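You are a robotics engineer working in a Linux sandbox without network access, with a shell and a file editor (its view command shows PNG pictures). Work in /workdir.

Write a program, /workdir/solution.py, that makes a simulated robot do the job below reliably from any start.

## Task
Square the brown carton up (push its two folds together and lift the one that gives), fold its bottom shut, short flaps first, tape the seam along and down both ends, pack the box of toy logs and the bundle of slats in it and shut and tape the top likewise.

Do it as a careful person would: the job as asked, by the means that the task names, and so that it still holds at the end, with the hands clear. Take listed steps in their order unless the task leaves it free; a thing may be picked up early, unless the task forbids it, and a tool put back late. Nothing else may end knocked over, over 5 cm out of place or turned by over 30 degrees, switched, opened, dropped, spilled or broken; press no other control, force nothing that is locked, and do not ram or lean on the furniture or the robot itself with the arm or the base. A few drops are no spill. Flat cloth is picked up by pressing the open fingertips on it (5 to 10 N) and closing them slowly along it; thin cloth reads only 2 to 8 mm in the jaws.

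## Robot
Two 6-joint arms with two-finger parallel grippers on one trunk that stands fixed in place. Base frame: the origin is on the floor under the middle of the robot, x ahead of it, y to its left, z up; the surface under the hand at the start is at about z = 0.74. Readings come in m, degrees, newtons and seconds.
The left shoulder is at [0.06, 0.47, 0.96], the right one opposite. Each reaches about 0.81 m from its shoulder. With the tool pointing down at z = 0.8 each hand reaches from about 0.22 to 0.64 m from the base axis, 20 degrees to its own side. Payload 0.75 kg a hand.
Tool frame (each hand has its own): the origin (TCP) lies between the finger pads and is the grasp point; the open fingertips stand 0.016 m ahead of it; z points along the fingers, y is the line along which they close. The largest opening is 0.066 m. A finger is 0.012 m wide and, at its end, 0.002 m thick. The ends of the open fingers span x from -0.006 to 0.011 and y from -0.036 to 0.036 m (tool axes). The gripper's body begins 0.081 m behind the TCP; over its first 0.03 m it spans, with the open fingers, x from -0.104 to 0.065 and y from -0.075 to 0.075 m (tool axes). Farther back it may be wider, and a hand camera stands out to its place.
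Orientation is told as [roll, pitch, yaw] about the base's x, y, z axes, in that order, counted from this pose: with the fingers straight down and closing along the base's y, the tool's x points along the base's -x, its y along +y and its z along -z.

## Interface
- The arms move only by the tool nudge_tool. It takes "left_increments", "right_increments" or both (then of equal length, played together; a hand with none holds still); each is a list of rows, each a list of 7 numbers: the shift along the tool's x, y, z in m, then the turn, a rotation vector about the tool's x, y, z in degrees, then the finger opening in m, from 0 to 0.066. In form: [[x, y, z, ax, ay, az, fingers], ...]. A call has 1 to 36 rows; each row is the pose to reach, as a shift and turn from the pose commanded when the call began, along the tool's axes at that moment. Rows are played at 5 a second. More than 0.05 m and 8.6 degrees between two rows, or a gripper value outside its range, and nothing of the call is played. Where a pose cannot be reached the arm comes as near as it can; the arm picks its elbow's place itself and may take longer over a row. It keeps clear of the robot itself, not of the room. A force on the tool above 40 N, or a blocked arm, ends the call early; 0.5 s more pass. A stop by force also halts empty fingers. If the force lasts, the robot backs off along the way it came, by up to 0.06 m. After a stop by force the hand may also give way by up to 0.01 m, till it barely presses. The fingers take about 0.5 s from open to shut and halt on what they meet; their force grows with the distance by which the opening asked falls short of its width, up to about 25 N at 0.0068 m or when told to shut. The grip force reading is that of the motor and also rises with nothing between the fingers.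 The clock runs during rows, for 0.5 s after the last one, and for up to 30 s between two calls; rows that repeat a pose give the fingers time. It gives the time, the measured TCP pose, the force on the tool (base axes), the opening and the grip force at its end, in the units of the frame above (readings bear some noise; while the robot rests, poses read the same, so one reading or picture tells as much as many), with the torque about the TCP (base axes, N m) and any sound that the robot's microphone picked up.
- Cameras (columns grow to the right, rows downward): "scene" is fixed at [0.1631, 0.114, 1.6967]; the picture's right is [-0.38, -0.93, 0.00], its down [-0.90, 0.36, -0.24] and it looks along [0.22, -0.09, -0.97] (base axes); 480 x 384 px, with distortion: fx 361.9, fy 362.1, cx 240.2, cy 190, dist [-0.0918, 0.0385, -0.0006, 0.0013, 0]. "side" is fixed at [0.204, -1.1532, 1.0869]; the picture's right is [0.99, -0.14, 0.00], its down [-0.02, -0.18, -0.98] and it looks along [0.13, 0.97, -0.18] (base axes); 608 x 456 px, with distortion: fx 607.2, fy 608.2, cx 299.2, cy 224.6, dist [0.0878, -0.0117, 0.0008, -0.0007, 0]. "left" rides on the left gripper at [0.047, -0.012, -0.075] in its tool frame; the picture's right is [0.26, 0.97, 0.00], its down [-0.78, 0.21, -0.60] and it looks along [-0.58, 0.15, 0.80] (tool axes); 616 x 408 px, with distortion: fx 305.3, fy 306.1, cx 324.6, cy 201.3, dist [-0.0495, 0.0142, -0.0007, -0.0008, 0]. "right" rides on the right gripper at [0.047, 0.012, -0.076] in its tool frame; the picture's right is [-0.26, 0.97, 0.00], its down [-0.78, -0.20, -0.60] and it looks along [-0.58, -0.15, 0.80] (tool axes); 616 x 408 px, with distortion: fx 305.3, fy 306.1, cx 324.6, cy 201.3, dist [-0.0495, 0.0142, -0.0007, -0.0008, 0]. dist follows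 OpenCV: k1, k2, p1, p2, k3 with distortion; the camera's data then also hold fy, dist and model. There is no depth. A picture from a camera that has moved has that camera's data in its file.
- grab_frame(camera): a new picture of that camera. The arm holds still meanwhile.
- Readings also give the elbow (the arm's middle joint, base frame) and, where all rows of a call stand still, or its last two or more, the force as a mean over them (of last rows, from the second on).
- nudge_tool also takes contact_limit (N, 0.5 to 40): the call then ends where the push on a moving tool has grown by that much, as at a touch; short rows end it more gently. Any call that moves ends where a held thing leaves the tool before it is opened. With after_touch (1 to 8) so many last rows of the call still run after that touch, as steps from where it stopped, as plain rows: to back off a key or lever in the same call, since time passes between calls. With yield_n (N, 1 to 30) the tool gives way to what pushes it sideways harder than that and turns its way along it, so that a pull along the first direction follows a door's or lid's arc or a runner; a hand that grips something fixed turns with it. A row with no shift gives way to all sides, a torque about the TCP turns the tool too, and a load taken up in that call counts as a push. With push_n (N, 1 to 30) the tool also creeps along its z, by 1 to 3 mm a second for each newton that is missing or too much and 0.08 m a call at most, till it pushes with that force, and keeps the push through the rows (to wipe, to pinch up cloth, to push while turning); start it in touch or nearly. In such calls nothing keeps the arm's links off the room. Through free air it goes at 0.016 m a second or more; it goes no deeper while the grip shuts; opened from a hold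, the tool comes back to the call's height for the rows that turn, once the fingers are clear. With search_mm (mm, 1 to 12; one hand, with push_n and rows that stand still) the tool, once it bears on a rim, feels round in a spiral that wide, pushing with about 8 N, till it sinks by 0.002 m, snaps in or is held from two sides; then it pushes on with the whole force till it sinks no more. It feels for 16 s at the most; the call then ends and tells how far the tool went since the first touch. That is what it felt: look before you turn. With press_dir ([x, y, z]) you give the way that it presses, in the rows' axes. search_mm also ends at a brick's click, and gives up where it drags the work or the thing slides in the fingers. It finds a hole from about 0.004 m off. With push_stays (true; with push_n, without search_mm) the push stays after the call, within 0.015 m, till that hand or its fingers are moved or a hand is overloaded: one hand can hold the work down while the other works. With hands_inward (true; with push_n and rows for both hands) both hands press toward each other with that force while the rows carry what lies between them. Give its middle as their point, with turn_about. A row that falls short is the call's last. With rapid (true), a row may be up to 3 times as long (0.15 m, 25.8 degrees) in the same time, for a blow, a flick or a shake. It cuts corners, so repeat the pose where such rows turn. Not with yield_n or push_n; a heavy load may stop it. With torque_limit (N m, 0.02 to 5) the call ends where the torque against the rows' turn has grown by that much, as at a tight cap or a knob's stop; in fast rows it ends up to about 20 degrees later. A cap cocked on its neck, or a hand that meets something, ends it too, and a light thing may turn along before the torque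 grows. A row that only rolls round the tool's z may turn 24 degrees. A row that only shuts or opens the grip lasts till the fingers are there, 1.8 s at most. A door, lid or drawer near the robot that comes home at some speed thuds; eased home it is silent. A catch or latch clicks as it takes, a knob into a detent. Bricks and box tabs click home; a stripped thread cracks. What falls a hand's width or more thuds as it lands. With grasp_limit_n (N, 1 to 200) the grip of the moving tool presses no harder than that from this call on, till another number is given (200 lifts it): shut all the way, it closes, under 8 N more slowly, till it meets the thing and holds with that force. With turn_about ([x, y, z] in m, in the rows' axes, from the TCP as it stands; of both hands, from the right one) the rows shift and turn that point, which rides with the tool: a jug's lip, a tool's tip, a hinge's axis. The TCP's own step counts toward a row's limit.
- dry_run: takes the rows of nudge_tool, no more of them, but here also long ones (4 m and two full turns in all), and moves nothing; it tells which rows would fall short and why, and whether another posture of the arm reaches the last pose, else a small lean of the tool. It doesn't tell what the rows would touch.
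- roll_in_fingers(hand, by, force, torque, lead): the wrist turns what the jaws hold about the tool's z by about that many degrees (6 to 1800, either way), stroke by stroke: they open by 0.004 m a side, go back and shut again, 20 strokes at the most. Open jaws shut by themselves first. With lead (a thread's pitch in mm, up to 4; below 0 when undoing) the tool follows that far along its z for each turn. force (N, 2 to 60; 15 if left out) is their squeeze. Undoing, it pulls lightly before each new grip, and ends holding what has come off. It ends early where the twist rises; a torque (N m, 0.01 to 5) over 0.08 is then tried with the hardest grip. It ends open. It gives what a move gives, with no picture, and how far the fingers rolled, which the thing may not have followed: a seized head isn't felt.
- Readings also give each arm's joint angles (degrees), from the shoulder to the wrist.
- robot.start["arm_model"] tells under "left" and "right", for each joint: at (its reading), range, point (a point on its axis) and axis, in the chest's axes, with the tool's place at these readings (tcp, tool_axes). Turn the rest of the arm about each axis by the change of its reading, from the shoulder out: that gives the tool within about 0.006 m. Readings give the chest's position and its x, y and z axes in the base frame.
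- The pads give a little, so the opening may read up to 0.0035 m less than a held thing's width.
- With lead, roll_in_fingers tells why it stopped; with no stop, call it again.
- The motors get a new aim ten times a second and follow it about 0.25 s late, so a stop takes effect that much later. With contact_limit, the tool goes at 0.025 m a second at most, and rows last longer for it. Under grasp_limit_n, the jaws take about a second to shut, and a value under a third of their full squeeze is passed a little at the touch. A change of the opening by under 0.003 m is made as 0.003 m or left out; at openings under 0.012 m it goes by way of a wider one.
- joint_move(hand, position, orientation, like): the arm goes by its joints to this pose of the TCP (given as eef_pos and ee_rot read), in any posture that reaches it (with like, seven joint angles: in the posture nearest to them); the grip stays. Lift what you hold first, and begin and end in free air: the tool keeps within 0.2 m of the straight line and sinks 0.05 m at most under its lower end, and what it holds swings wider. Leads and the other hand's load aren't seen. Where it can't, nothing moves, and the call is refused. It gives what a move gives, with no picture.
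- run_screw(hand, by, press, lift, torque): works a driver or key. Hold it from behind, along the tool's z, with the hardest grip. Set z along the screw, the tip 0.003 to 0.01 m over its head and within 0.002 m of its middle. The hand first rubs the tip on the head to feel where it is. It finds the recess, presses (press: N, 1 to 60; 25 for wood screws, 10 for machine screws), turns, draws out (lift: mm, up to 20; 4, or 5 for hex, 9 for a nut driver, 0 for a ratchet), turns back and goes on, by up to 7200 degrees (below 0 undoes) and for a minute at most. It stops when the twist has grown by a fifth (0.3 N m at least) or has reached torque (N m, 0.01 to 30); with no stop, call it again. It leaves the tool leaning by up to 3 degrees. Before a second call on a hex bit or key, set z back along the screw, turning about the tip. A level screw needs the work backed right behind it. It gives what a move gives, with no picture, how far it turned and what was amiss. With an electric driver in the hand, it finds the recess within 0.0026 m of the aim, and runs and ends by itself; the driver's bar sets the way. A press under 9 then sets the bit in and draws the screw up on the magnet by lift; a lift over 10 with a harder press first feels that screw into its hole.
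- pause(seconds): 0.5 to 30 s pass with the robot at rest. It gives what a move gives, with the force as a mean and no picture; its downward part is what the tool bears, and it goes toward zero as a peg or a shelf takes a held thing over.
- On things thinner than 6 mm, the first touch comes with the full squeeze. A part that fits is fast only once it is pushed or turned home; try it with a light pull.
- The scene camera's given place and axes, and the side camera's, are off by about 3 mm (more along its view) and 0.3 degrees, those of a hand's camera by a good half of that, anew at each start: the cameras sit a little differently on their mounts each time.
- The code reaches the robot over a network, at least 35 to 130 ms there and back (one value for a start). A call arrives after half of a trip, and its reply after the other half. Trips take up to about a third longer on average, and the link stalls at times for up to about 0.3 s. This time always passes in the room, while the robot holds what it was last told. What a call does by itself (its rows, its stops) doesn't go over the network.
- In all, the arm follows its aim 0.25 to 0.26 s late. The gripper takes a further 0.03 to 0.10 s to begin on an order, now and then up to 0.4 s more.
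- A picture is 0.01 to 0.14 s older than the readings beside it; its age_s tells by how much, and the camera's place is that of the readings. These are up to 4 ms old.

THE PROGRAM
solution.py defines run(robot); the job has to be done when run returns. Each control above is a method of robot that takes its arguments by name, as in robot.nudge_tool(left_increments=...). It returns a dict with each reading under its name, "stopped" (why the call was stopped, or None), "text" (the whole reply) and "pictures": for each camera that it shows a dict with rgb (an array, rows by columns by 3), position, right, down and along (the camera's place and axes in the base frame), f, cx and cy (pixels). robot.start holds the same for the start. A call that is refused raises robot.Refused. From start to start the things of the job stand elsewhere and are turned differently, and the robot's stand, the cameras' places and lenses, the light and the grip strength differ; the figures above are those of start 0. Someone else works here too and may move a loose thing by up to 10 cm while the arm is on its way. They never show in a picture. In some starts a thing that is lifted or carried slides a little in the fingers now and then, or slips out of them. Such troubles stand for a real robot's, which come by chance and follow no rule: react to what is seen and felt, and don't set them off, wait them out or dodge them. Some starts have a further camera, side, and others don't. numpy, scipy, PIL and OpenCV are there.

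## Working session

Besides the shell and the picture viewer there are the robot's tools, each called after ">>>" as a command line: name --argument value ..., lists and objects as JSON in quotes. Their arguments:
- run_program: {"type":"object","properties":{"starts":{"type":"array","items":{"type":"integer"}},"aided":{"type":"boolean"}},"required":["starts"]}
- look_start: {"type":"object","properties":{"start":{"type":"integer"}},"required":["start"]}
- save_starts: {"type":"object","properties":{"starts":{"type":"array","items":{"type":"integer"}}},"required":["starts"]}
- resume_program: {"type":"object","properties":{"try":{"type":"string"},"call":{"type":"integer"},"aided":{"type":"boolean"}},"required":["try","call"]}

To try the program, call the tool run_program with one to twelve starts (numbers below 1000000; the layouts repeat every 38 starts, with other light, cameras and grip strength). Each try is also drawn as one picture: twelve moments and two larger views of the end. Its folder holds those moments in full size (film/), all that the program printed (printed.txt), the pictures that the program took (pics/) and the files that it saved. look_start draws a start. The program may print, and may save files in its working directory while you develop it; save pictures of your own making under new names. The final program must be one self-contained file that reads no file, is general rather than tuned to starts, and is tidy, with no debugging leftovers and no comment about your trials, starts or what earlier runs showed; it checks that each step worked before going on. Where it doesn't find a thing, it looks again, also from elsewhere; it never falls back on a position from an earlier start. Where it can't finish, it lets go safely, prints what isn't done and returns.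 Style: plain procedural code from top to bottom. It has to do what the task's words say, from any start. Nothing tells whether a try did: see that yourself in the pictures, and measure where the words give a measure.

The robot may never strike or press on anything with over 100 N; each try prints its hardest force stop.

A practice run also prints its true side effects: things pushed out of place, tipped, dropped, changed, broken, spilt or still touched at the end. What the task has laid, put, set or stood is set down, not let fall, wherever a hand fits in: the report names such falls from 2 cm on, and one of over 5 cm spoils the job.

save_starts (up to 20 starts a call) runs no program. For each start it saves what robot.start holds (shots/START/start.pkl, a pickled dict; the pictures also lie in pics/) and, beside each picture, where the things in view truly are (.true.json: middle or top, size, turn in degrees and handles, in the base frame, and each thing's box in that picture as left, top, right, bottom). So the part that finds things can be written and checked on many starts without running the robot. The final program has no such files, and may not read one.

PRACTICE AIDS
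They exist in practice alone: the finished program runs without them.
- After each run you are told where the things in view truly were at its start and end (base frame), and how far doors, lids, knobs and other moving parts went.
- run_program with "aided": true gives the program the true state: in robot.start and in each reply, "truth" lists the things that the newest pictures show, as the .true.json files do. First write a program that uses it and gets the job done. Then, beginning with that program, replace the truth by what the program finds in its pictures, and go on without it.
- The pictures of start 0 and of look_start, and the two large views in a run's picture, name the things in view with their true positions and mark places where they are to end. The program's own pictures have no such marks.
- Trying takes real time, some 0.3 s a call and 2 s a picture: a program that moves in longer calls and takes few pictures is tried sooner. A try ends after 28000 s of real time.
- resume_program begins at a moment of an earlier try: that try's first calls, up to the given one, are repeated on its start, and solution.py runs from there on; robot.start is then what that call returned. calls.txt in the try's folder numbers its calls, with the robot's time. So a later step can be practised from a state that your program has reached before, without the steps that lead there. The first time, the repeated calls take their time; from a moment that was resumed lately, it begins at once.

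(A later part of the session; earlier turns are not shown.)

>>> run_program --starts '[0,1,4,5,6,9,10,15,18,28,32,33]' --aided true

```text
start 0: the program ran to its end; ended at 201 s after 119 calls; force stops 0; side effects: none; picture: runs/067_start0/film.png
truly, at the start (base frame, m): brown carton middle [0.377, -0.025, 0.742], turned -85.0 degrees; box of toy logs middle [0.342, 0.185, 0.761], turned 74.0 degrees; brown carton inside top [0.338, -0.028, 0.813], turned -85.0 degrees; bundle of slats middle [0.563, 0.203, 0.755], turned 174.0 degrees; brown carton back bottom flap middle [0.307, -0.171, 0.751], turned to 0.0 degrees (shut 90.0, open 0.0); brown carton back wall middle [0.388, -0.165, 0.751], turned to 178.0 degrees (shut 90.0, open 0.0); brown carton front bottom flap middle [0.296, -0.032, 0.742], turned to 0.0 degrees (shut 90.0, open 0.0); brown carton right bottom flap middle [0.314, -0.206, 0.744], turned to -0.0 degrees (shut 90.0, open 0.0); brown carton right wall middle [0.391, -0.2, 0.744], turned to 2.0 degrees (shut 90.0, open 0.0); brown carton left bottom flap middle [0.297, 0.004, 0.748], turned to 0.0 degrees (shut 90.0, open 0.0); brown carton left wall middle [0.374, 0.01, 0.748], turned to 2.0 degrees (shut 90.0, open 0.0); brown carton back top flap middle [0.469, -0.158, 0.751], turned to 0.0 degrees (shut 90.0, open 0.0); brown carton right top flap middle [0.468, -0.194, 0.744], turned to -0.0 degrees (shut 90.0, open 0.0); brown carton front top flap middle [0.458, -0.019, 0.742], turned to 0.0 degrees (shut 90.0, open 0.0); brown carton left top flap middle [0.451, 0.016, 0.748], turned to 0.0 degrees (shut 90.0, open 0.0); carton leaflet middle [0.663, -0.061, 0.873], turned -84.0 degrees
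truly, at the end (base frame, m): box of toy logs middle [0.342, 0.188, 0.761], turned 74.0 degrees; brown carton inside top [0.336, 0.013, 0.813], turned -86.0 degrees; bundle of slats middle [0.563, 0.203, 0.755], turned 174.0 degrees; red tape gun middle [0.469, -0.409, 0.769], turned -5.0 degrees; brown carton back top flap middle [0.465, -0.104, 0.807], turned to 0.0 degrees (shut 90.0, open 0.0); brown carton back wall middle [0.384, -0.109, 0.807], turned to 154.1 degrees (shut 90.0, open 0.0); brown carton right top flap middle [0.464, -0.147, 0.772], turned to -0.0 degrees (shut 90.0, open 0.0); brown carton right wall middle [0.387, -0.152, 0.773], turned to 25.9 degrees (shut 90.0, open 0.0); brown carton left wall middle [0.373, 0.059, 0.776], turned to 25.9 degrees (shut 90.0, open 0.0); brown carton left bottom flap middle [0.296, 0.054, 0.776], turned to 0.0 degrees (shut 90.0, open 0.0)
truly, parts that move: brown carton back bottom flap turns from 90 (shut) to 0 (open) degrees: 0 at the start, 0 to 0 on the way, 0 at the end; brown carton back wall turns from 90 (shut) to 0 (open) degrees: 178 at the start, 84.6 to 178 on the way, 154.1 at the end; brown carton front bottom flap turns from 90 (shut) to 0 (open) degrees: 0 at the start, 0 to 0.1 on the way, 0.1 at the end; brown carton right bottom flap turns from 90 (shut) to 0 (open) degrees: -0 at the start, -0 to -0 on the way, -0 at the end; brown carton right wall turns from 90 (shut) to 0 (open) degrees: 2 at the start, 2 to 95.4 on the way, 25.9 at the end; brown carton left bottom flap turns from 90 (shut) to 0 (open) degrees: 0 at the start, 0 to 0 on the way, 0 at the end; brown carton left wall turns from 90 (shut) to 0 (open) degrees: 2 at the start, 2 to 95.4 on the way, 25.9 at the end;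 brown carton back top flap turns from 90 (shut) to 0 (open) degrees: 0 at the start, 0 to 0 on the way, 0 at the end

start 1: the program ran to its end; ended at 48 s after 36 calls; force stops 1, the hardest at 40 N; side effects: order carton is still touched; order carton right is still touched; order carton back is still touched; order carton left is still touched; picture: runs/067_start1/film.png
truly, at the start (base frame, m): brown carton middle [0.351, -0.058, 0.742], turned -84.0 degrees; box of toy logs middle [0.373, 0.138, 0.761], turned -25.0 degrees; brown carton inside top [0.311, -0.062, 0.813], turned -84.0 degrees; bundle of slats middle [0.55, 0.123, 0.755], turned -3.0 degrees; brown carton back bottom flap middle [0.285, -0.206, 0.751], turned to 0.0 degrees (shut 90.0, open 0.0); brown carton back wall middle [0.366, -0.197, 0.751], turned to 178.0 degrees (shut 90.0, open 0.0); brown carton right bottom flap middle [0.293, -0.24, 0.744], turned to -0.0 degrees (shut 90.0, open 0.0); brown carton right wall middle [0.37, -0.232, 0.744], turned to 2.0 degrees (shut 90.0, open 0.0); brown carton back top flap middle [0.447, -0.188, 0.751], turned to 0.0 degrees (shut 90.0, open 0.0); brown carton front bottom flap middle [0.27, -0.067, 0.742], turned to 0.0 degrees (shut 90.0, open 0.0); brown carton left bottom flap middle [0.27, -0.032, 0.748], turned to 0.0 degrees (shut 90.0, open 0.0); brown carton right top flap middle [0.447, -0.224, 0.744], turned to -0.0 degrees (shut 90.0, open 0.0); brown carton left wall middle [0.347, -0.023, 0.748], turned to 2.0 degrees (shut 90.0, open 0.0); brown carton front top flap middle [0.432, -0.049, 0.742], turned to 0.0 degrees (shut 90.0, open 0.0); brown carton left top flap middle [0.424, -0.015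, 0.748], turned to 0.0 degrees (shut 90.0, open 0.0); carton leaflet middle [0.702, -0.135, 0.873], turned -85.0 degrees
truly, at the end (base frame, m): brown carton middle [0.352, -0.053, 0.742], turned -83.0 degrees; box of toy logs middle [0.373, 0.138, 0.761], turned -25.0 degrees; brown carton inside top [0.313, -0.058, 0.813], turned -83.0 degrees; bundle of slats middle [0.55, 0.123, 0.755], turned -3.0 degrees; brown carton left wall middle [0.348, -0.018, 0.748], turned to 2.0 degrees (shut 90.0, open 0.0); brown carton right wall middle [0.373, -0.227, 0.744], turned to 2.0 degrees (shut 90.0, open 0.0); brown carton right top flap middle [0.45, -0.218, 0.744], turned to -0.0 degrees (shut 90.0, open 0.0); brown carton left bottom flap middle [0.271, -0.027, 0.748], turned to 0.0 degrees (shut 90.0, open 0.0); brown carton left top flap middle [0.425, -0.009, 0.748], turned to 0.0 degrees (shut 90.0, open 0.0); brown carton back wall middle [0.369, -0.192, 0.751], turned to 178.0 degrees (shut 90.0, open 0.0); brown carton right bottom flap middle [0.296, -0.236, 0.744], turned to -0.0 degrees (shut 90.0, open 0.0); brown carton back top flap middle [0.45, -0.182, 0.751], turned to 0.0 degrees (shut 90.0, open 0.0); brown carton front bottom flap middle [0.272, -0.063, 0.742], turned to 0.0 degrees (shut 90.0, open 0.0); brown carton front top flap middle [0.433, -0.044, 0.742], turned to 0.1 degrees (shut 90.0, open 0.0); brown carton back bottom flap middle [0.288, -0.202, 0.751], turned to 0.0 degrees (shut 90.0, open 0.0); red tape gun middle [0.507, -0.455, 0.769], turned 5.0 degrees
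truly, parts that move: brown carton back bottom flap turns from 90 (shut) to 0 (open) degrees: 0 at the start, 0 to 0 on the way, 0 at the end; brown carton back wall turns from 90 (shut) to 0 (open) degrees: 178 at the start, 178 to 178 on the way, 178 at the end; brown carton right bottom flap turns from 90 (shut) to 0 (open) degrees: -0 at the start, -0 to -0 on the way, -0 at the end; brown carton right wall turns from 90 (shut) to 0 (open) degrees: 2 at the start, 2 to 2 on the way, 2 at the end; brown carton back top flap turns from 90 (shut) to 0 (open) degrees: 0 at the start, 0 to 0 on the way, 0 at the end; brown carton front bottom flap turns from 90 (shut) to 0 (open) degrees: 0 at the start, 0 to 0 on the way, 0 at the end; brown carton left bottom flap turns from 90 (shut) to 0 (open) degrees: 0 at the start, 0 to 0 on the way, 0 at the end; brown carton right top flap turns from 90 (shut) to 0 (open) degrees: -0 at the start, -0 to -0 on the way, -0 at the end

start 4: the program ran to its end; ended at 436 s after 254 calls; force stops 0; side effects: none; picture: runs/067_start4/film.png
truly, at the start (base frame, m): brown carton middle [0.465, -0.077, 0.742], turned -105.0 degrees; box of toy logs middle [0.419, 0.133, 0.761], turned -147.0 degrees; brown carton inside top [0.427, -0.067, 0.813], turned -105.0 degrees; bundle of slats middle [0.667, 0.146, 0.755], turned 178.0 degrees; brown carton back bottom flap middle [0.35, -0.191, 0.751], turned to 0.0 degrees (shut 90.0, open 0.0); brown carton front bottom flap middle [0.387, -0.056, 0.742], turned to 0.0 degrees (shut 90.0, open 0.0); brown carton left bottom flap middle [0.4, -0.023, 0.748], turned to 0.0 degrees (shut 90.0, open 0.0); brown carton right bottom flap middle [0.345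, -0.226, 0.744], turned to -0.0 degrees (shut 90.0, open 0.0); brown carton back wall middle [0.429, -0.212, 0.751], turned to 178.0 degrees (shut 90.0, open 0.0); brown carton left wall middle [0.474, -0.043, 0.748], turned to 2.0 degrees (shut 90.0, open 0.0); brown carton back top flap middle [0.507, -0.234, 0.751], turned to 0.0 degrees (shut 90.0, open 0.0); brown carton front top flap middle [0.544, -0.099, 0.742], turned to 0.0 degrees (shut 90.0, open 0.0); brown carton left top flap middle [0.549, -0.064, 0.748], turned to 0.0 degrees (shut 90.0, open 0.0); red tape gun middle [0.462, -0.408, 0.769], turned -1.0 degrees; carton leaflet middle [0.741, -0.13, 0.873], turned -90.0 degrees
truly, at the end (base frame, m): brown carton middle [0.411, -0.085, 0.787], turned -44.0 degrees; box of toy logs middle [0.372, -0.149, 0.768], turned 135.0 degrees; brown carton inside top [0.361, -0.137, 0.748], turned -44.0 degrees; bundle of slats middle [0.375, -0.151, 0.804], turned 136.0 degrees; brown carton left wall middle [0.282, -0.061, 0.787], turned to 92.3 degrees (shut 90.0, open 0.0); brown carton right wall middle [0.436, -0.209, 0.787], turned to 92.3 degrees (shut 90.0, open 0.0); brown carton left top flap middle [0.282, -0.061, 0.865], turned to -0.0 degrees (shut 90.0, open 0.0); brown carton right top flap middle [0.436, -0.209, 0.865], turned to 0.0 degrees (shut 90.0, open 0.0); brown carton left bottom flap middle [0.307, -0.086, 0.745], turned to 89.7 degrees (shut 90.0, open 0.0); brown carton right bottom flap middle [0.411, -0.183, 0.745], turned to 89.7 degrees (shut 90.0, open 0.0); brown carton back wall middle [0.307, -0.184, 0.787], turned to 87.7 degrees (shut 90.0, open 0.0); brown carton back bottom flap middle [0.332, -0.159, 0.742], turned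 to 90.0 degrees (shut 90.0, open 0.0); brown carton front bottom flap middle [0.386, -0.111, 0.742], turned to 90.1 degrees (shut 90.0, open 0.0); brown carton front top flap middle [0.418, -0.078, 0.867], turned to -15.9 degrees (shut 90.0, open 0.0); red tape gun middle [0.464, -0.409, 0.769], turned -1.0 degrees; brown carton back top flap middle [0.3, -0.192, 0.867], turned to -17.2 degrees (shut 90.0, open 0.0)
truly, parts that move: brown carton back bottom flap turns from 90 (shut) to 0 (open) degrees: 0 at the start, 0 to 90.3 on the way, 90 at the end; brown carton front bottom flap turns from 90 (shut) to 0 (open) degrees: 0 at the start, 0 to 90.4 on the way, 90.1 at the end; brown carton left bottom flap turns from 90 (shut) to 0 (open) degrees: 0 at the start, 0 to 122.3 on the way, 89.7 at the end; brown carton right bottom flap turns from 90 (shut) to 0 (open) degrees: -0 at the start, -0 to 117.2 on the way, 89.7 at the end; brown carton back wall turns from 90 (shut) to 0 (open) degrees: 178 at the start, 45 to 178 on the way, 87.7 at the end; brown carton left wall turns from 90 (shut) to 0 (open) degrees: 2 at the start, 2 to 135 on the way, 92.3 at the end; brown carton back top flap turns from 90 (shut) to 0 (open) degrees: 0 at the start, -40.5 to 7.8 on the way, -17.2 at the end; brown carton front top flap turns from 90 (shut) to 0 (open) degrees: 0 at the start, -37.9 to 2.7 on the way, -15.9 at the end

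start 5: the program ran to its end; ended at 198 s after 119 calls; force stops 0; side effects: none; picture: runs/067_start5/film.png
truly, at the start (base frame, m): brown carton middle [0.414, -0.074, 0.742], turned -90.0 degrees; box of toy logs middle [0.32, 0.132, 0.761], turned 108.0 degrees; brown carton inside top [0.375, -0.074, 0.813], turned -90.0 degrees; bundle of slats middle [0.465, 0.156, 0.755], turned -12.0 degrees; brown carton back bottom flap middle [0.334, -0.214, 0.751], turned to 0.0 degrees (shut 90.0, open 0.0); brown carton front bottom flap middle [0.333, -0.074, 0.742], turned to 0.0 degrees (shut 90.0, open 0.0); brown carton right bottom flap middle [0.338, -0.249, 0.744], turned to -0.0 degrees (shut 90.0, open 0.0); brown carton back wall middle [0.416, -0.213, 0.751], turned to 178.0 degrees (shut 90.0, open 0.0); brown carton left bottom flap middle [0.337, -0.039, 0.748], turned to 0.0 degrees (shut 90.0, open 0.0); brown carton right wall middle [0.416, -0.249, 0.744], turned to 2.0 degrees (shut 90.0, open 0.0); brown carton left wall middle [0.414, -0.038, 0.748], turned to 2.0 degrees (shut 90.0, open 0.0); brown carton back top flap middle [0.497, -0.213, 0.751], turned to 0.0 degrees (shut 90.0, open 0.0); brown carton right top flap middle [0.493, -0.248, 0.744], turned to -0.0 degrees (shut 90.0, open 0.0); brown carton front top flap middle [0.496, -0.073, 0.742], turned to 0.0 degrees (shut 90.0, open 0.0); brown carton left top flap middle [0.491, -0.038, 0.748], turned to 0.0 degrees (shut 90.0, open 0.0); red tape gun middle [0.442, -0.448, 0.769], turned 11.0 degrees
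truly, at the end (base frame, m): brown carton middle [0.422, -0.048, 0.742], turned -93.0 degrees; box of toy logs middle [0.32, 0.132, 0.761], turned 108.0 degrees; brown carton inside top [0.383, -0.046, 0.813], turned -93.0 degrees; bundle of slats middle [0.465, 0.156, 0.755], turned -12.0 degrees; red tape gun middle [0.442, -0.448, 0.769], turned 11.0 degrees; brown carton back top flap middle [0.497, -0.178, 0.807], turned to 0.0 degrees (shut 90.0, open 0.0); brown carton back wall middle [0.415, -0.174, 0.807], turned to 154.2 degrees (shut 90.0, open 0.0); brown carton right top flap middle [0.49, -0.221, 0.772], turned to -0.0 degrees (shut 90.0, open 0.0); brown carton right wall middle [0.413, -0.217, 0.773], turned to 25.8 degrees (shut 90.0, open 0.0); brown carton back bottom flap middle [0.334, -0.169, 0.807], turned to 0.0 degrees (shut 90.0, open 0.0); brown carton right bottom flap middle [0.336, -0.212, 0.772], turned to -0.0 degrees (shut 90.0, open 0.0)
truly, parts that move: brown carton back bottom flap turns from 90 (shut) to 0 (open) degrees: 0 at the start, 0 to 0 on the way, 0 at the end; brown carton front bottom flap turns from 90 (shut) to 0 (open) degrees: 0 at the start, 0 to 0.3 on the way, 0.3 at the end; brown carton right bottom flap turns from 90 (shut) to 0 (open) degrees: -0 at the start, -0 to -0 on the way, -0 at the end; brown carton back wall turns from 90 (shut) to 0 (open) degrees: 178 at the start, 85.6 to 178 on the way, 154.2 at the end; brown carton left bottom flap turns from 90 (shut) to 0 (open) degrees: 0 at the start, 0 to 0 on the way, 0 at the end; brown carton right wall turns from 90 (shut) to 0 (open) degrees: 2 at the start, 2 to 94.4 on the way, 25.8 at the end; brown carton left wall turns from 90 (shut)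 to 0 (open) degrees: 2 at the start, 2 to 94.4 on the way, 25.8 at the end; brown carton back top flap turns from 90 (shut) to 0 (open) degrees: 0 at the start, 0 to 0 on the way, 0 at the end

start 6: the program ran to its end; ended at 193 s after 119 calls; force stops 0; side effects: none; picture: runs/067_start6/film.png
truly, at the start (base frame, m): brown carton middle [0.366, -0.028, 0.742], turned -83.0 degrees; box of toy logs middle [0.338, 0.179, 0.761], turned -152.0 degrees; brown carton inside top [0.327, -0.033, 0.813], turned -83.0 degrees; bundle of slats middle [0.58, 0.22, 0.755], turned -156.0 degrees; brown carton left wall middle [0.362, 0.007, 0.748], turned to 2.0 degrees (shut 90.0, open 0.0); brown carton front bottom flap middle [0.286, -0.038, 0.742], turned to 0.0 degrees (shut 90.0, open 0.0); brown carton left bottom flap middle [0.285, -0.003, 0.748], turned to 0.0 degrees (shut 90.0, open 0.0); brown carton back wall middle [0.384, -0.167, 0.751], turned to 178.0 degrees (shut 90.0, open 0.0); brown carton back bottom flap middle [0.303, -0.177, 0.751], turned to 0.0 degrees (shut 90.0, open 0.0); brown carton left top flap middle [0.439, 0.017, 0.748], turned to 0.0 degrees (shut 90.0, open 0.0); brown carton front top flap middle [0.447, -0.018, 0.742], turned to 0.0 degrees (shut 90.0, open 0.0); brown carton back top flap middle [0.465, -0.156, 0.751], turned to 0.0 degrees (shut 90.0, open 0.0); carton leaflet middle [0.616, -0.067, 0.873], turned -92.0 degrees; red tape gun middle [0.464, -0.397, 0.769], turned -1.0 degrees
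truly, at the end (base frame, m): brown carton middle [0.367, -0.007, 0.742], turned -84.0 degrees; box of toy logs middle [0.338, 0.179, 0.761], turned -152.0 degrees; brown carton inside top [0.328, -0.011, 0.813], turned -84.0 degrees; bundle of slats middle [0.58, 0.22, 0.755], turned -156.0 degrees; red tape gun middle [0.464, -0.397, 0.769], turned -1.0 degrees; brown carton back top flap middle [0.461, -0.123, 0.808], turned to 0.0 degrees (shut 90.0, open 0.0); brown carton back wall middle [0.381, -0.131, 0.808], turned to 153.7 degrees (shut 90.0, open 0.0); brown carton right top flap middle [0.462, -0.166, 0.773], turned to -0.0 degrees (shut 90.0, open 0.0); brown carton right wall middle [0.385, -0.174, 0.773], turned to 26.3 degrees (shut 90.0, open 0.0); brown carton back bottom flap middle [0.3, -0.14, 0.808], turned to 0.0 degrees (shut 90.0, open 0.0); brown carton right bottom flap middle [0.308, -0.182, 0.773], turned to -0.0 degrees (shut 90.0, open 0.0); brown carton left wall middle [0.363, 0.036, 0.776], turned to 26.3 degrees (shut 90.0, open 0.0)
truly, parts that move: brown carton left wall turns from 90 (shut) to 0 (open) degrees: 2 at the start, 2 to 96.6 on the way, 26.3 at the end; brown carton front bottom flap turns from 90 (shut) to 0 (open) degrees: 0 at the start, 0 to 0.6 on the way, 0.5 at the end; brown carton left bottom flap turns from 90 (shut) to 0 (open) degrees: 0 at the start, 0 to 0 on the way, 0 at the end; brown carton back wall turns from 90 (shut) to 0 (open) degrees: 178 at the start, 83.4 to 178 on the way, 153.7 at the end; brown carton back bottom flap turns from 90 (shut) to 0 (open) degrees: 0 at the start, 0 to 0 on the way, 0 at the end; brown carton left top flap turns from 90 (shut) to 0 (open) degrees: 0 at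 the start, 0 to 0 on the way, 0 at the end; brown carton front top flap turns from 90 (shut) to 0 (open) degrees: 0 at the start, 0 to 0 on the way, 0 at the end; brown carton back top flap turns from 90 (shut) to 0 (open) degrees: 0 at the start, 0 to 0 on the way, 0 at the end

start 9: the program ran to its end; ended at 360 s after 202 calls; force stops 0; side effects: none; picture: runs/067_start9/film.png
truly, at the start (base frame, m): brown carton middle [0.47, -0.034, 0.742], turned -83.0 degrees; box of toy logs middle [0.404, 0.237, 0.761], turned 0.0 degrees; brown carton inside top [0.431, -0.039, 0.813], turned -83.0 degrees; bundle of slats middle [0.434, 0.17, 0.755], turned 3.0 degrees; brown carton back bottom flap middle [0.406, -0.183, 0.751], turned to 0.0 degrees (shut 90.0, open 0.0); brown carton front bottom flap middle [0.389, -0.044, 0.742], turned to 0.0 degrees (shut 90.0, open 0.0); brown carton right bottom flap middle [0.415, -0.217, 0.744], turned to -0.0 degrees (shut 90.0, open 0.0); brown carton left bottom flap middle [0.389, -0.009, 0.748], turned to 0.0 degrees (shut 90.0, open 0.0); brown carton back wall middle [0.487, -0.173, 0.751], turned to 178.0 degrees (shut 90.0, open 0.0); brown carton left wall middle [0.466, 0.001, 0.748], turned to 2.0 degrees (shut 90.0, open 0.0); brown carton back top flap middle [0.568, -0.163, 0.751], turned to 0.0 degrees (shut 90.0, open 0.0); red tape gun middle [0.435, -0.359, 0.769], turned -8.0 degrees; brown carton front top flap middle [0.551, -0.024, 0.742], turned to 0.0 degrees (shut 90.0, open 0.0); brown carton left top flap middle [0.542, 0.01, 0.748], turned to 0.0 degrees (shut 90.0, open 0.0); carton leaflet middle [0.715, -0.038, 0.873], turned -84.0 degrees
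truly, at the end (base frame, m): brown carton middle [0.432, -0.059, 0.787], turned -63.0 degrees; box of toy logs middle [0.381, 0.242, 0.761], turned 10.0 degrees; brown carton inside top [0.368, -0.091, 0.748], turned -63.0 degrees; bundle of slats middle [0.434, 0.17, 0.755], turned 3.0 degrees; brown carton left top flap middle [0.318, 0.006, 0.865], turned to 0.0 degrees (shut 90.0, open 0.0); brown carton left wall middle [0.318, 0.006, 0.787], turned to 92.3 degrees (shut 90.0, open 0.0); brown carton front top flap middle [0.441, -0.054, 0.867], turned to -16.3 degrees (shut 90.0, open 0.0); brown carton right top flap middle [0.415, -0.184, 0.865], turned to -0.0 degrees (shut 90.0, open 0.0); brown carton left bottom flap middle [0.333, -0.026, 0.746], turned to 89.8 degrees (shut 90.0, open 0.0); red tape gun middle [0.437, -0.36, 0.769], turned -8.0 degrees; brown carton front bottom flap middle [0.4, -0.075, 0.742], turned to 90.1 degrees (shut 90.0, open 0.0); brown carton back top flap middle [0.292, -0.123, 0.867], turned to -17.0 degrees (shut 90.0, open 0.0); brown carton right wall middle [0.415, -0.184, 0.787], turned to 92.3 degrees (shut 90.0, open 0.0); brown carton back wall middle [0.301, -0.119, 0.787], turned to 87.7 degrees (shut 90.0, open 0.0); brown carton back bottom flap middle [0.333, -0.103, 0.742], turned to 90.0 degrees (shut 90.0, open 0.0)
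truly, parts that move: brown carton back bottom flap turns from 90 (shut) to 0 (open) degrees: 0 at the start, 0 to 90.3 on the way, 90 at the end; brown carton front bottom flap turns from 90 (shut) to 0 (open) degrees: 0 at the start, 0 to 90.4 on the way, 90.1 at the end; brown carton right bottom flap turns from 90 (shut) to 0 (open) degrees: -0 at the start, -0 to 121.9 on the way, 89.8 at the end; brown carton left bottom flap turns from 90 (shut) to 0 (open) degrees: 0 at the start, 0 to 125.4 on the way, 89.8 at the end; brown carton back wall turns from 90 (shut) to 0 (open) degrees: 178 at the start, 45 to 178 on the way, 87.7 at the end; brown carton left wall turns from 90 (shut) to 0 (open) degrees: 2 at the start, 2 to 135 on the way, 92.3 at the end; brown carton back top flap turns from 90 (shut) to 0 (open) degrees: 0 at the start, -40.2 to 5.2 on the way, -17 at the end; brown carton front top flap turns from 90 (shut) to 0 (open) degrees: 0 at the start, -38.6 to 3.4 on the way, -16.3 at the end

start 10: the program ran to its end; ended at 118 s after 68 calls; force stops 0; side effects: none; picture: runs/067_start10/film.png
truly, at the start (base frame, m): brown carton middle [0.487, -0.06, 0.742], turned -90.0 degrees; box of toy logs middle [0.408, 0.164, 0.761], turned -151.0 degrees; brown carton inside top [0.447, -0.06, 0.813], turned -90.0 degrees; bundle of slats middle [0.603, 0.158, 0.755], turned 6.0 degrees; brown carton front bottom flap middle [0.406, -0.06, 0.742], turned to 0.0 degrees (shut 90.0, open 0.0); brown carton left bottom flap middle [0.41, -0.025, 0.748], turned to 0.0 degrees (shut 90.0, open 0.0); brown carton back bottom flap middle [0.406, -0.2, 0.751], turned to 0.0 degrees (shut 90.0, open 0.0); brown carton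 left wall middle [0.487, -0.025, 0.748], turned to 2.0 degrees (shut 90.0, open 0.0); brown carton right bottom flap middle [0.41, -0.235, 0.744], turned to -0.0 degrees (shut 90.0, open 0.0); brown carton back wall middle [0.487, -0.2, 0.751], turned to 178.0 degrees (shut 90.0, open 0.0); brown carton right wall middle [0.487, -0.235, 0.744], turned to 2.0 degrees (shut 90.0, open 0.0); brown carton left top flap middle [0.564, -0.025, 0.748], turned to 0.0 degrees (shut 90.0, open 0.0); brown carton front top flap middle [0.568, -0.06, 0.742], turned to 0.0 degrees (shut 90.0, open 0.0); brown carton back top flap middle [0.568, -0.2, 0.751], turned to 0.0 degrees (shut 90.0, open 0.0); brown carton right top flap middle [0.565, -0.235, 0.744], turned to -0.0 degrees (shut 90.0, open 0.0)
truly, at the end (base frame, m): brown carton middle [0.487, -0.058, 0.742], turned -89.0 degrees; box of toy logs middle [0.408, 0.164, 0.761], turned -151.0 degrees; brown carton inside top [0.448, -0.059, 0.813], turned -89.0 degrees; bundle of slats middle [0.603, 0.158, 0.755], turned 6.0 degrees; brown carton left wall middle [0.487, -0.023, 0.748], turned to 2.0 degrees (shut 90.0, open 0.0); brown carton left bottom flap middle [0.409, -0.024, 0.748], turned to 0.0 degrees (shut 90.0, open 0.0); brown carton left top flap middle [0.564, -0.021, 0.748], turned to 0.0 degrees (shut 90.0, open 0.0); brown carton front bottom flap middle [0.406, -0.06, 0.742], turned to 0.1 degrees (shut 90.0, open 0.0); brown carton front top flap middle [0.569, -0.056, 0.742], turned to 0.0 degrees (shut 90.0, open 0.0); brown carton back wall middle [0.49, -0.198, 0.751], turned to 178.0 degrees (shut 90.0, open 0.0); brown carton back bottom flap middle [0.409, -0.199, 0.751], turned to 0.0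 degrees (shut 90.0, open 0.0); brown carton back top flap middle [0.572, -0.196, 0.751], turned to 0.0 degrees (shut 90.0, open 0.0); brown carton right wall middle [0.491, -0.233, 0.744], turned to 2.0 degrees (shut 90.0, open 0.0); brown carton right bottom flap middle [0.414, -0.234, 0.744], turned to -0.0 degrees (shut 90.0, open 0.0); red tape gun middle [0.506, -0.414, 0.769], turned 0.0 degrees; brown carton right top flap middle [0.568, -0.231, 0.744], turned to -0.0 degrees (shut 90.0, open 0.0)
truly, parts that move: brown carton front bottom flap turns from 90 (shut) to 0 (open) degrees: 0 at the start, 0 to 0.1 on the way, 0.1 at the end; brown carton left bottom flap turns from 90 (shut) to 0 (open) degrees: 0 at the start, 0 to 0 on the way, 0 at the end; brown carton back bottom flap turns from 90 (shut) to 0 (open) degrees: 0 at the start, 0 to 0 on the way, 0 at the end; brown carton left wall turns from 90 (shut) to 0 (open) degrees: 2 at the start, 2 to 2 on the way, 2 at the end; brown carton right bottom flap turns from 90 (shut) to 0 (open) degrees: -0 at the start, -0 to -0 on the way, -0 at the end; brown carton back wall turns from 90 (shut) to 0 (open) degrees: 178 at the start, 178 to 178 on the way, 178 at the end; brown carton right wall turns from 90 (shut) to 0 (open) degrees: 2 at the start, 2 to 2 on the way, 2 at the end; brown carton left top flap turns from 90 (shut) to 0 (open) degrees: 0 at the start, 0 to 0 on the way, 0 at the end

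start 15: the program ran to its end; ended at 49 s after 37 calls; force stops 1, the hardest at 40 N; side effects: order carton left is still touched; picture: runs/067_start15/film.png
truly, at the start (base frame, m): brown carton middle [0.37, 0.005, 0.742], turned -63.0 degrees; box of toy logs middle [0.375, 0.195, 0.761], turned 173.0 degrees; brown carton inside top [0.334, -0.013, 0.813], turned -63.0 degrees; bundle of slats middle [0.575, 0.217, 0.755], turned 176.0 degrees; brown carton left bottom flap middle [0.285, 0.001, 0.748], turned to 0.0 degrees (shut 90.0, open 0.0); brown carton front bottom flap middle [0.297, -0.032, 0.742], turned to 0.0 degrees (shut 90.0, open 0.0); brown carton left wall middle [0.354, 0.036, 0.748], turned to 2.0 degrees (shut 90.0, open 0.0); brown carton back bottom flap middle [0.361, -0.157, 0.751], turned to 0.0 degrees (shut 90.0, open 0.0); brown carton back wall middle [0.433, -0.12, 0.751], turned to 178.0 degrees (shut 90.0, open 0.0); brown carton left top flap middle [0.423, 0.071, 0.748], turned to 0.0 degrees (shut 90.0, open 0.0); brown carton front top flap middle [0.442, 0.042, 0.742], turned to 0.0 degrees (shut 90.0, open 0.0); brown carton back top flap middle [0.506, -0.083, 0.751], turned to 0.0 degrees (shut 90.0, open 0.0); carton leaflet middle [0.685, -0.037, 0.873], turned -85.0 degrees
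truly, at the end (base frame, m): brown carton middle [0.372, 0.001, 0.742], turned -61.0 degrees; box of toy logs middle [0.375, 0.195, 0.761], turned 173.0 degrees; brown carton inside top [0.337, -0.018, 0.813], turned -61.0 degrees; bundle of slats middle [0.575, 0.217, 0.755], turned 176.0 degrees; brown carton left wall middle [0.354, 0.032, 0.748], turned to 2.0 degrees (shut 90.0, open 0.0); brown carton back wall middle [0.439, -0.121, 0.751], turned to 178.0 degrees (shut 90.0, open 0.0); brown carton left top flap middle [0.422, 0.07, 0.748], turned to 0.0 degrees (shut 90.0, open 0.0); brown carton left bottom flap middle [0.287, -0.006, 0.748], turned to 0.0 degrees (shut 90.0, open 0.0); brown carton back bottom flap middle [0.368, -0.16, 0.751], turned to 0.0 degrees (shut 90.0, open 0.0); brown carton front top flap middle [0.443, 0.041, 0.742], turned to 0.1 degrees (shut 90.0, open 0.0); brown carton front bottom flap middle [0.3, -0.038, 0.742], turned to 0.1 degrees (shut 90.0, open 0.0); brown carton back top flap middle [0.511, -0.081, 0.751], turned to 0.0 degrees (shut 90.0, open 0.0); red tape gun middle [0.438, -0.4, 0.769], turned -7.0 degrees; carton leaflet middle [0.685, -0.037, 0.873], turned -85.0 degrees
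truly, parts that move: brown carton left bottom flap turns from 90 (shut) to 0 (open) degrees: 0 at the start, 0 to 0 on the way, 0 at the end; brown carton front bottom flap turns from 90 (shut) to 0 (open) degrees: 0 at the start, 0 to 0.1 on the way, 0.1 at the end; brown carton left wall turns from 90 (shut) to 0 (open) degrees: 2 at the start, 2 to 2 on the way, 2 at the end; brown carton back bottom flap turns from 90 (shut) to 0 (open) degrees: 0 at the start, 0 to 0 on the way, 0 at the end; brown carton back wall turns from 90 (shut) to 0 (open) degrees: 178 at the start, 178 to 178 on the way, 178 at the end; brown carton left top flap turns from 90 (shut) to 0 (open) degrees: 0 at the start, 0 to 0 on the way, 0 at the end; brown carton front top flap turns from 90 (shut) to 0 (open) degrees: 0 at the start, 0 to 0.1 on the way, 0.1 at the end; brown carton back top flap turns from 90 (shut) to 0 (open) degrees: 0 at the start, 0 to 0 on the way, 0 at the end

start 18: the program ran to its end; ended at 347 s after 195 calls; force stops 0; side effects: none; picture: runs/067_start18/film.png
truly, at the start (base frame, m): brown carton middle [0.428, -0.045, 0.742], turned -117.0 degrees; box of toy logs middle [0.351, 0.155, 0.761], turned -19.0 degrees; brown carton inside top [0.392, -0.027, 0.813], turned -117.0 degrees; bundle of slats middle [0.51, 0.15, 0.755], turned -150.0 degrees; brown carton left bottom flap middle [0.374, 0.021, 0.748], turned to 0.0 degrees (shut 90.0, open 0.0); brown carton front bottom flap middle [0.355, -0.008, 0.742], turned to 0.0 degrees (shut 90.0, open 0.0); brown carton back bottom flap middle [0.292, -0.133, 0.751], turned to 0.0 degrees (shut 90.0, open 0.0); brown carton right bottom flap middle [0.28, -0.167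, 0.744], turned to -0.0 degrees (shut 90.0, open 0.0); brown carton left wall middle [0.444, -0.014, 0.748], turned to 2.0 degrees (shut 90.0, open 0.0); brown carton back wall middle [0.365, -0.17, 0.751], turned to 178.0 degrees (shut 90.0, open 0.0); brown carton back top flap middle [0.438, -0.206, 0.751], turned to 0.0 degrees (shut 90.0, open 0.0); brown carton left top flap middle [0.513, -0.048, 0.748], turned to 0.0 degrees (shut 90.0, open 0.0); brown carton front top flap middle [0.5, -0.081, 0.742], turned to 0.0 degrees (shut 90.0, open 0.0)
truly, at the end (base frame, m): brown carton middle [0.421, -0.059, 0.787], turned -62.0 degrees; box of toy logs middle [0.351, 0.155, 0.761], turned -19.0 degrees; brown carton inside top [0.357, -0.092, 0.748], turned -62.0 degrees; bundle of slats middle [0.512, 0.153, 0.755], turned -150.0 degrees; brown carton right top flap middle [0.406, -0.185, 0.865], turned to 0.0 degrees (shut 90.0, open 0.0); brown carton left top flap middle [0.306, 0.004, 0.865], turned to -0.0 degrees (shut 90.0, open 0.0); brown carton front top flap middle [0.42, -0.059, 0.869], turned to 0.8 degrees (shut 90.0, open 0.0); brown carton back top flap middle [0.292, -0.122, 0.869], turned to 0.7 degrees (shut 90.0, open 0.0); brown carton right wall middle [0.406, -0.185, 0.787], turned to 91.6 degrees (shut 90.0, open 0.0); brown carton left wall middle [0.306, 0.004, 0.787], turned to 91.6 degrees (shut 90.0, open 0.0); brown carton back wall middle [0.292, -0.122, 0.787], turned to 88.4 degrees (shut 90.0, open 0.0); brown carton right bottom flap middle [0.39, -0.153, 0.745], turned to 89.7 degrees (shut 90.0, open 0.0); brown carton left bottom flap middle [0.322, -0.028, 0.745], turned to 89.7 degrees (shut 90.0, open 0.0); brown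 carton front bottom flap middle [0.389, -0.075, 0.742], turned to 90.0 degrees (shut 90.0, open 0.0); brown carton back bottom flap middle [0.323, -0.105, 0.742], turned to 90.0 degrees (shut 90.0, open 0.0); red tape gun middle [0.428, -0.444, 0.769], turned -6.0 degrees
truly, parts that move: brown carton left bottom flap turns from 90 (shut) to 0 (open) degrees: 0 at the start, 0 to 125.8 on the way, 89.7 at the end; brown carton front bottom flap turns from 90 (shut) to 0 (open) degrees: 0 at the start, -1.5 to 90.4 on the way, 90 at the end; brown carton back bottom flap turns from 90 (shut) to 0 (open) degrees: 0 at the start, -1.4 to 90.3 on the way, 90 at the end; brown carton right bottom flap turns from 90 (shut) to 0 (open) degrees: -0 at the start, -0 to 118.3 on the way, 89.7 at the end; brown carton left wall turns from 90 (shut) to 0 (open) degrees: 2 at the start, 2 to 135 on the way, 91.6 at the end; brown carton back wall turns from 90 (shut) to 0 (open) degrees: 178 at the start, 45 to 178 on the way, 88.4 at the end; brown carton back top flap turns from 90 (shut) to 0 (open) degrees: 0 at the start, -0.1 to 8.3 on the way, 0.7 at the end; brown carton left top flap turns from 90 (shut) to 0 (open) degrees: 0 at the start, 0 to 0 on the way, -0 at the end

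start 28: the program ran to its end; ended at 199 s after 119 calls; force stops 0; side effects: none; picture: runs/067_start28/film.png
truly, at the start (base frame, m): brown carton middle [0.379, -0.077, 0.742], turned -91.0 degrees; box of toy logs middle [0.391, 0.114, 0.761], turned 5.0 degrees; brown carton inside top [0.339, -0.077, 0.813], turned -91.0 degrees; bundle of slats middle [0.544, 0.119, 0.755], turned -123.0 degrees; brown carton back wall middle [0.376, -0.217, 0.751], turned to 178.0 degrees (shut 90.0, open 0.0); brown carton back bottom flap middle [0.295, -0.216, 0.751], turned to 0.0 degrees (shut 90.0, open 0.0); brown carton right wall middle [0.375, -0.253, 0.744], turned to 2.0 degrees (shut 90.0, open 0.0); brown carton back top flap middle [0.457, -0.219, 0.751], turned to 0.0 degrees (shut 90.0, open 0.0); brown carton right bottom flap middle [0.298, -0.251, 0.744], turned to -0.0 degrees (shut 90.0, open 0.0); brown carton right top flap middle [0.453, -0.254, 0.744], turned to -0.0 degrees (shut 90.0, open 0.0); brown carton front bottom flap middle [0.297, -0.076, 0.742], turned to 0.0 degrees (shut 90.0, open 0.0); brown carton left wall middle [0.379, -0.042, 0.748], turned to 2.0 degrees (shut 90.0, open 0.0); brown carton front top flap middle [0.46, -0.079, 0.742], turned to 0.0 degrees (shut 90.0, open 0.0); brown carton left bottom flap middle [0.302, -0.041, 0.748], turned to 0.0 degrees (shut 90.0, open 0.0); brown carton left top flap middle [0.457, -0.044, 0.748], turned to 0.0 degrees (shut 90.0, open 0.0); red tape gun middle [0.523, -0.456, 0.769], turned 3.0 degrees
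truly, at the end (base frame, m): brown carton middle [0.388, -0.045, 0.742], turned -92.0 degrees; box of toy logs middle [0.391, 0.114, 0.761], turned 5.0 degrees; brown carton inside top [0.348, -0.043, 0.813], turned -92.0 degrees; bundle of slats middle [0.544, 0.119, 0.755], turned -123.0 degrees; brown carton back top flap middle [0.464, -0.174, 0.805], turned to 0.0 degrees (shut 90.0, open 0.0); brown carton back wall middle [0.383, -0.171, 0.805], turned to 154.7 degrees (shut 90.0, open 0.0); red tape gun middle [0.523, -0.456, 0.769], turned 3.0 degrees; brown carton right top flap middle [0.458, -0.217, 0.772], turned to -0.0 degrees (shut 90.0, open 0.0); brown carton right wall middle [0.381, -0.214, 0.772], turned to 25.3 degrees (shut 90.0, open 0.0); brown carton back bottom flap middle [0.302, -0.168, 0.805], turned to 0.0 degrees (shut 90.0, open 0.0); brown carton right bottom flap middle [0.304, -0.21, 0.772], turned to -0.0 degrees (shut 90.0, open 0.0)
truly, parts that move: brown carton back wall turns from 90 (shut) to 0 (open) degrees: 178 at the start, 84.9 to 178 on the way, 154.7 at the end; brown carton back bottom flap turns from 90 (shut) to 0 (open) degrees: 0 at the start, 0 to 0 on the way, 0 at the end; brown carton right wall turns from 90 (shut) to 0 (open) degrees: 2 at the start, 2 to 95.1 on the way, 25.3 at the end; brown carton back top flap turns from 90 (shut) to 0 (open) degrees: 0 at the start, 0 to 0 on the way, 0 at the end; brown carton right bottom flap turns from 90 (shut) to 0 (open) degrees: -0 at the start, -0 to -0 on the way, -0 at the end; brown carton right top flap turns from 90 (shut) to 0 (open) degrees: -0 at the start, -0 to -0 on the way, -0 at the end; brown carton front bottom flap turns from 90 (shut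) to 0 (open) degrees: 0 at the start, 0 to 0.2 on the way, 0.2 at the end; brown carton left wall turns from 90 (shut) to 0 (open) degrees: 2 at the start, 2 to 95.1 on the way, 25.3 at the end

start 32: the program ran to its end; ended at 574 s after 317 calls; force stops 0; side effects: none; picture: runs/067_start32/film.png
truly, at the start (base frame, m): box of toy logs middle [0.397, 0.136, 0.761], turned 109.0 degrees; brown carton inside top [0.447, -0.077, 0.813], turned -92.0 degrees; bundle of slats middle [0.575, 0.123, 0.755], turned -20.0 degrees; packing scale tare button middle [0.385, 0.741, 0.899], slid to -0.0 (shut 0.0, open 0.002); packing scale middle [0.33, 0.827, 0.889], turned 0.0 degrees; notepad middle [0.1, 0.827, 0.884], turned 2.0 degrees; brown carton back bottom flap middle [0.4, -0.216, 0.751], turned to 0.0 degrees (shut 90.0, open 0.0); brown carton front bottom flap middle [0.405, -0.076, 0.742], turned to 0.0 degrees (shut 90.0, open 0.0); brown carton left bottom flap middle [0.41, -0.041, 0.748], turned to 0.0 degrees (shut 90.0, open 0.0); brown carton right bottom flap middle [0.403, -0.251, 0.744], turned to -0.0 degrees (shut 90.0, open 0.0); brown carton back wall middle [0.482, -0.218, 0.751], turned to 178.0 degrees (shut 90.0, open 0.0); brown carton left wall middle [0.487, -0.043, 0.748], turned to 2.0 degrees (shut 90.0, open 0.0); brown carton right wall middle [0.481, -0.254, 0.744], turned to 2.0 degrees (shut 90.0, open 0.0); brown carton back top flap middle [0.563, -0.221, 0.751], turned to 0.0 degrees (shut 90.0, open 0.0); right finishing bench drawer middle [0.079, 0.814, 0.759], slid to 0.0 (shut 0.0, open 0.385); brown carton front top flap middle [0.568, -0.081, 0.742], turned to 0.0 degrees (shut 90.0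, open 0.0)
truly, at the end (base frame, m): brown carton middle [0.443, -0.095, 0.787], turned -44.0 degrees; box of toy logs middle [0.405, -0.159, 0.768], turned 135.0 degrees; brown carton inside top [0.393, -0.146, 0.748], turned -44.0 degrees; bundle of slats middle [0.407, -0.16, 0.804], turned -44.0 degrees; brown carton right top flap middle [0.443, -0.193, 0.829], turned to 89.9 degrees (shut 90.0, open 0.0); brown carton back top flap middle [0.364, -0.168, 0.833], turned to 90.0 degrees (shut 90.0, open 0.0); brown carton right wall middle [0.468, -0.219, 0.787], turned to 92.2 degrees (shut 90.0, open 0.0); brown carton front top flap middle [0.418, -0.12, 0.833], turned to 90.2 degrees (shut 90.0, open 0.0); red tape gun middle [0.565, -0.423, 0.769], turned -5.0 degrees; brown carton back wall middle [0.339, -0.194, 0.787], turned to 87.8 degrees (shut 90.0, open 0.0); brown carton left top flap middle [0.339, -0.095, 0.829], turned to 89.8 degrees (shut 90.0, open 0.0); brown carton right bottom flap middle [0.443, -0.193, 0.745], turned to 89.7 degrees (shut 90.0, open 0.0)
truly, parts that move: packing scale tare button slides from 0 (shut) to 2 (open) mm: -0 at the start, -0 to -0 on the way, -0 at the end; brown carton back bottom flap turns from 90 (shut) to 0 (open) degrees: 0 at the start, 0 to 90.3 on the way, 90 at the end; brown carton front bottom flap turns from 90 (shut) to 0 (open) degrees: 0 at the start, 0 to 90.4 on the way, 90 at the end; brown carton left bottom flap turns from 90 (shut) to 0 (open) degrees: 0 at the start, 0 to 125.8 on the way, 89.7 at the end; brown carton right bottom flap turns from 90 (shut) to 0 (open) degrees: -0 at the start, -0 to 120.7 on the way, 89.7 at the end; brown carton back wall turns from 90 (shut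) to 0 (open) degrees: 178 at the start, 45 to 178 on the way, 87.8 at the end; brown carton left wall turns from 90 (shut) to 0 (open) degrees: 2 at the start, 2 to 135 on the way, 92.2 at the end; brown carton right wall turns from 90 (shut) to 0 (open) degrees: 2 at the start, 2 to 135 on the way, 92.2 at the end

start 33: the program ran to its end; ended at 611 s after 333 calls; force stops 0; side effects: none; picture: runs/067_start33/film.png
truly, at the start (base frame, m): brown carton middle [0.422, -0.094, 0.742], turned -111.0 degrees; box of toy logs middle [0.444, 0.103, 0.761], turned 157.0 degrees; brown carton inside top [0.385, -0.08, 0.813], turned -111.0 degrees; bundle of slats middle [0.643, 0.16, 0.755], turned 32.0 degrees; brown carton back bottom flap middle [0.296, -0.195, 0.751], turned to 0.0 degrees (shut 90.0, open 0.0); brown carton back wall middle [0.371, -0.225, 0.751], turned to 178.0 degrees (shut 90.0, open 0.0); brown carton right bottom flap middle [0.286, -0.23, 0.744], turned to -0.0 degrees (shut 90.0, open 0.0); brown carton front bottom flap middle [0.346, -0.065, 0.742], turned to 0.0 degrees (shut 90.0, open 0.0); brown carton left bottom flap middle [0.362, -0.034, 0.748], turned to 0.0 degrees (shut 90.0, open 0.0); brown carton left wall middle [0.434, -0.061, 0.748], turned to 2.0 degrees (shut 90.0, open 0.0); brown carton back top flap middle [0.447, -0.254, 0.751], turned to 0.0 degrees (shut 90.0, open 0.0); brown carton front top flap middle [0.498, -0.124, 0.742], turned to 0.0 degrees (shut 90.0, open 0.0); brown carton left top flap middle [0.507, -0.089, 0.748], turned to 0.0 degrees (shut 90.0, open 0.0); red tape gun middle [0.443, -0.438, 0.769], turned -6.0 degrees
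truly, at the end (base frame, m): brown carton middle [0.443, -0.035, 0.787], turned -76.0 degrees; box of toy logs middle [0.371, -0.061, 0.768], turned 104.0 degrees; brown carton inside top [0.373, -0.053, 0.748], turned -76.0 degrees; bundle of slats middle [0.373, -0.066, 0.804], turned -77.0 degrees; red tape gun middle [0.443, -0.44, 0.769], turned -7.0 degrees; brown carton left top flap middle [0.354, 0.018, 0.83], turned to 88.5 degrees (shut 90.0, open 0.0); brown carton right top flap middle [0.391, -0.119, 0.83], turned to 88.5 degrees (shut 90.0, open 0.0); brown carton front top flap middle [0.415, -0.042, 0.855], turned to 52.3 degrees (shut 90.0, open 0.0); brown carton left wall middle [0.346, 0.053, 0.787], turned to 92.1 degrees (shut 90.0, open 0.0); brown carton right wall middle [0.399, -0.154, 0.787], turned to 92.1 degrees (shut 90.0, open 0.0); brown carton back top flap middle [0.329, -0.059, 0.855], turned to 51.3 degrees (shut 90.0, open 0.0)
truly, parts that move: brown carton back bottom flap turns from 90 (shut) to 0 (open) degrees: 0 at the start, -1.4 to 90.3 on the way, 90 at the end; brown carton back wall turns from 90 (shut) to 0 (open) degrees: 178 at the start, 45 to 178 on the way, 87.9 at the end; brown carton right bottom flap turns from 90 (shut) to 0 (open) degrees: -0 at the start, -0 to 121.6 on the way, 89.7 at the end; brown carton front bottom flap turns from 90 (shut) to 0 (open) degrees: 0 at the start, -1 to 90.4 on the way, 90 at the end; brown carton left bottom flap turns from 90 (shut) to 0 (open) degrees: 0 at the start, 0 to 125.7 on the way, 89.7 at the end; brown carton left wall turns from 90 (shut) to 0 (open) degrees: 2 at the start, 2 to 135 on the way, 92.1 at the end; brown carton back top flap turns from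 90 (shut) to 0 (open) degrees: 0 at the start, -41 to 90.4 on the way, 51.3 at the end; brown carton front top flap turns from 90 (shut) to 0 (open) degrees: 0 at the start, -40 to 90.3 on the way, 52.3 at the end
```

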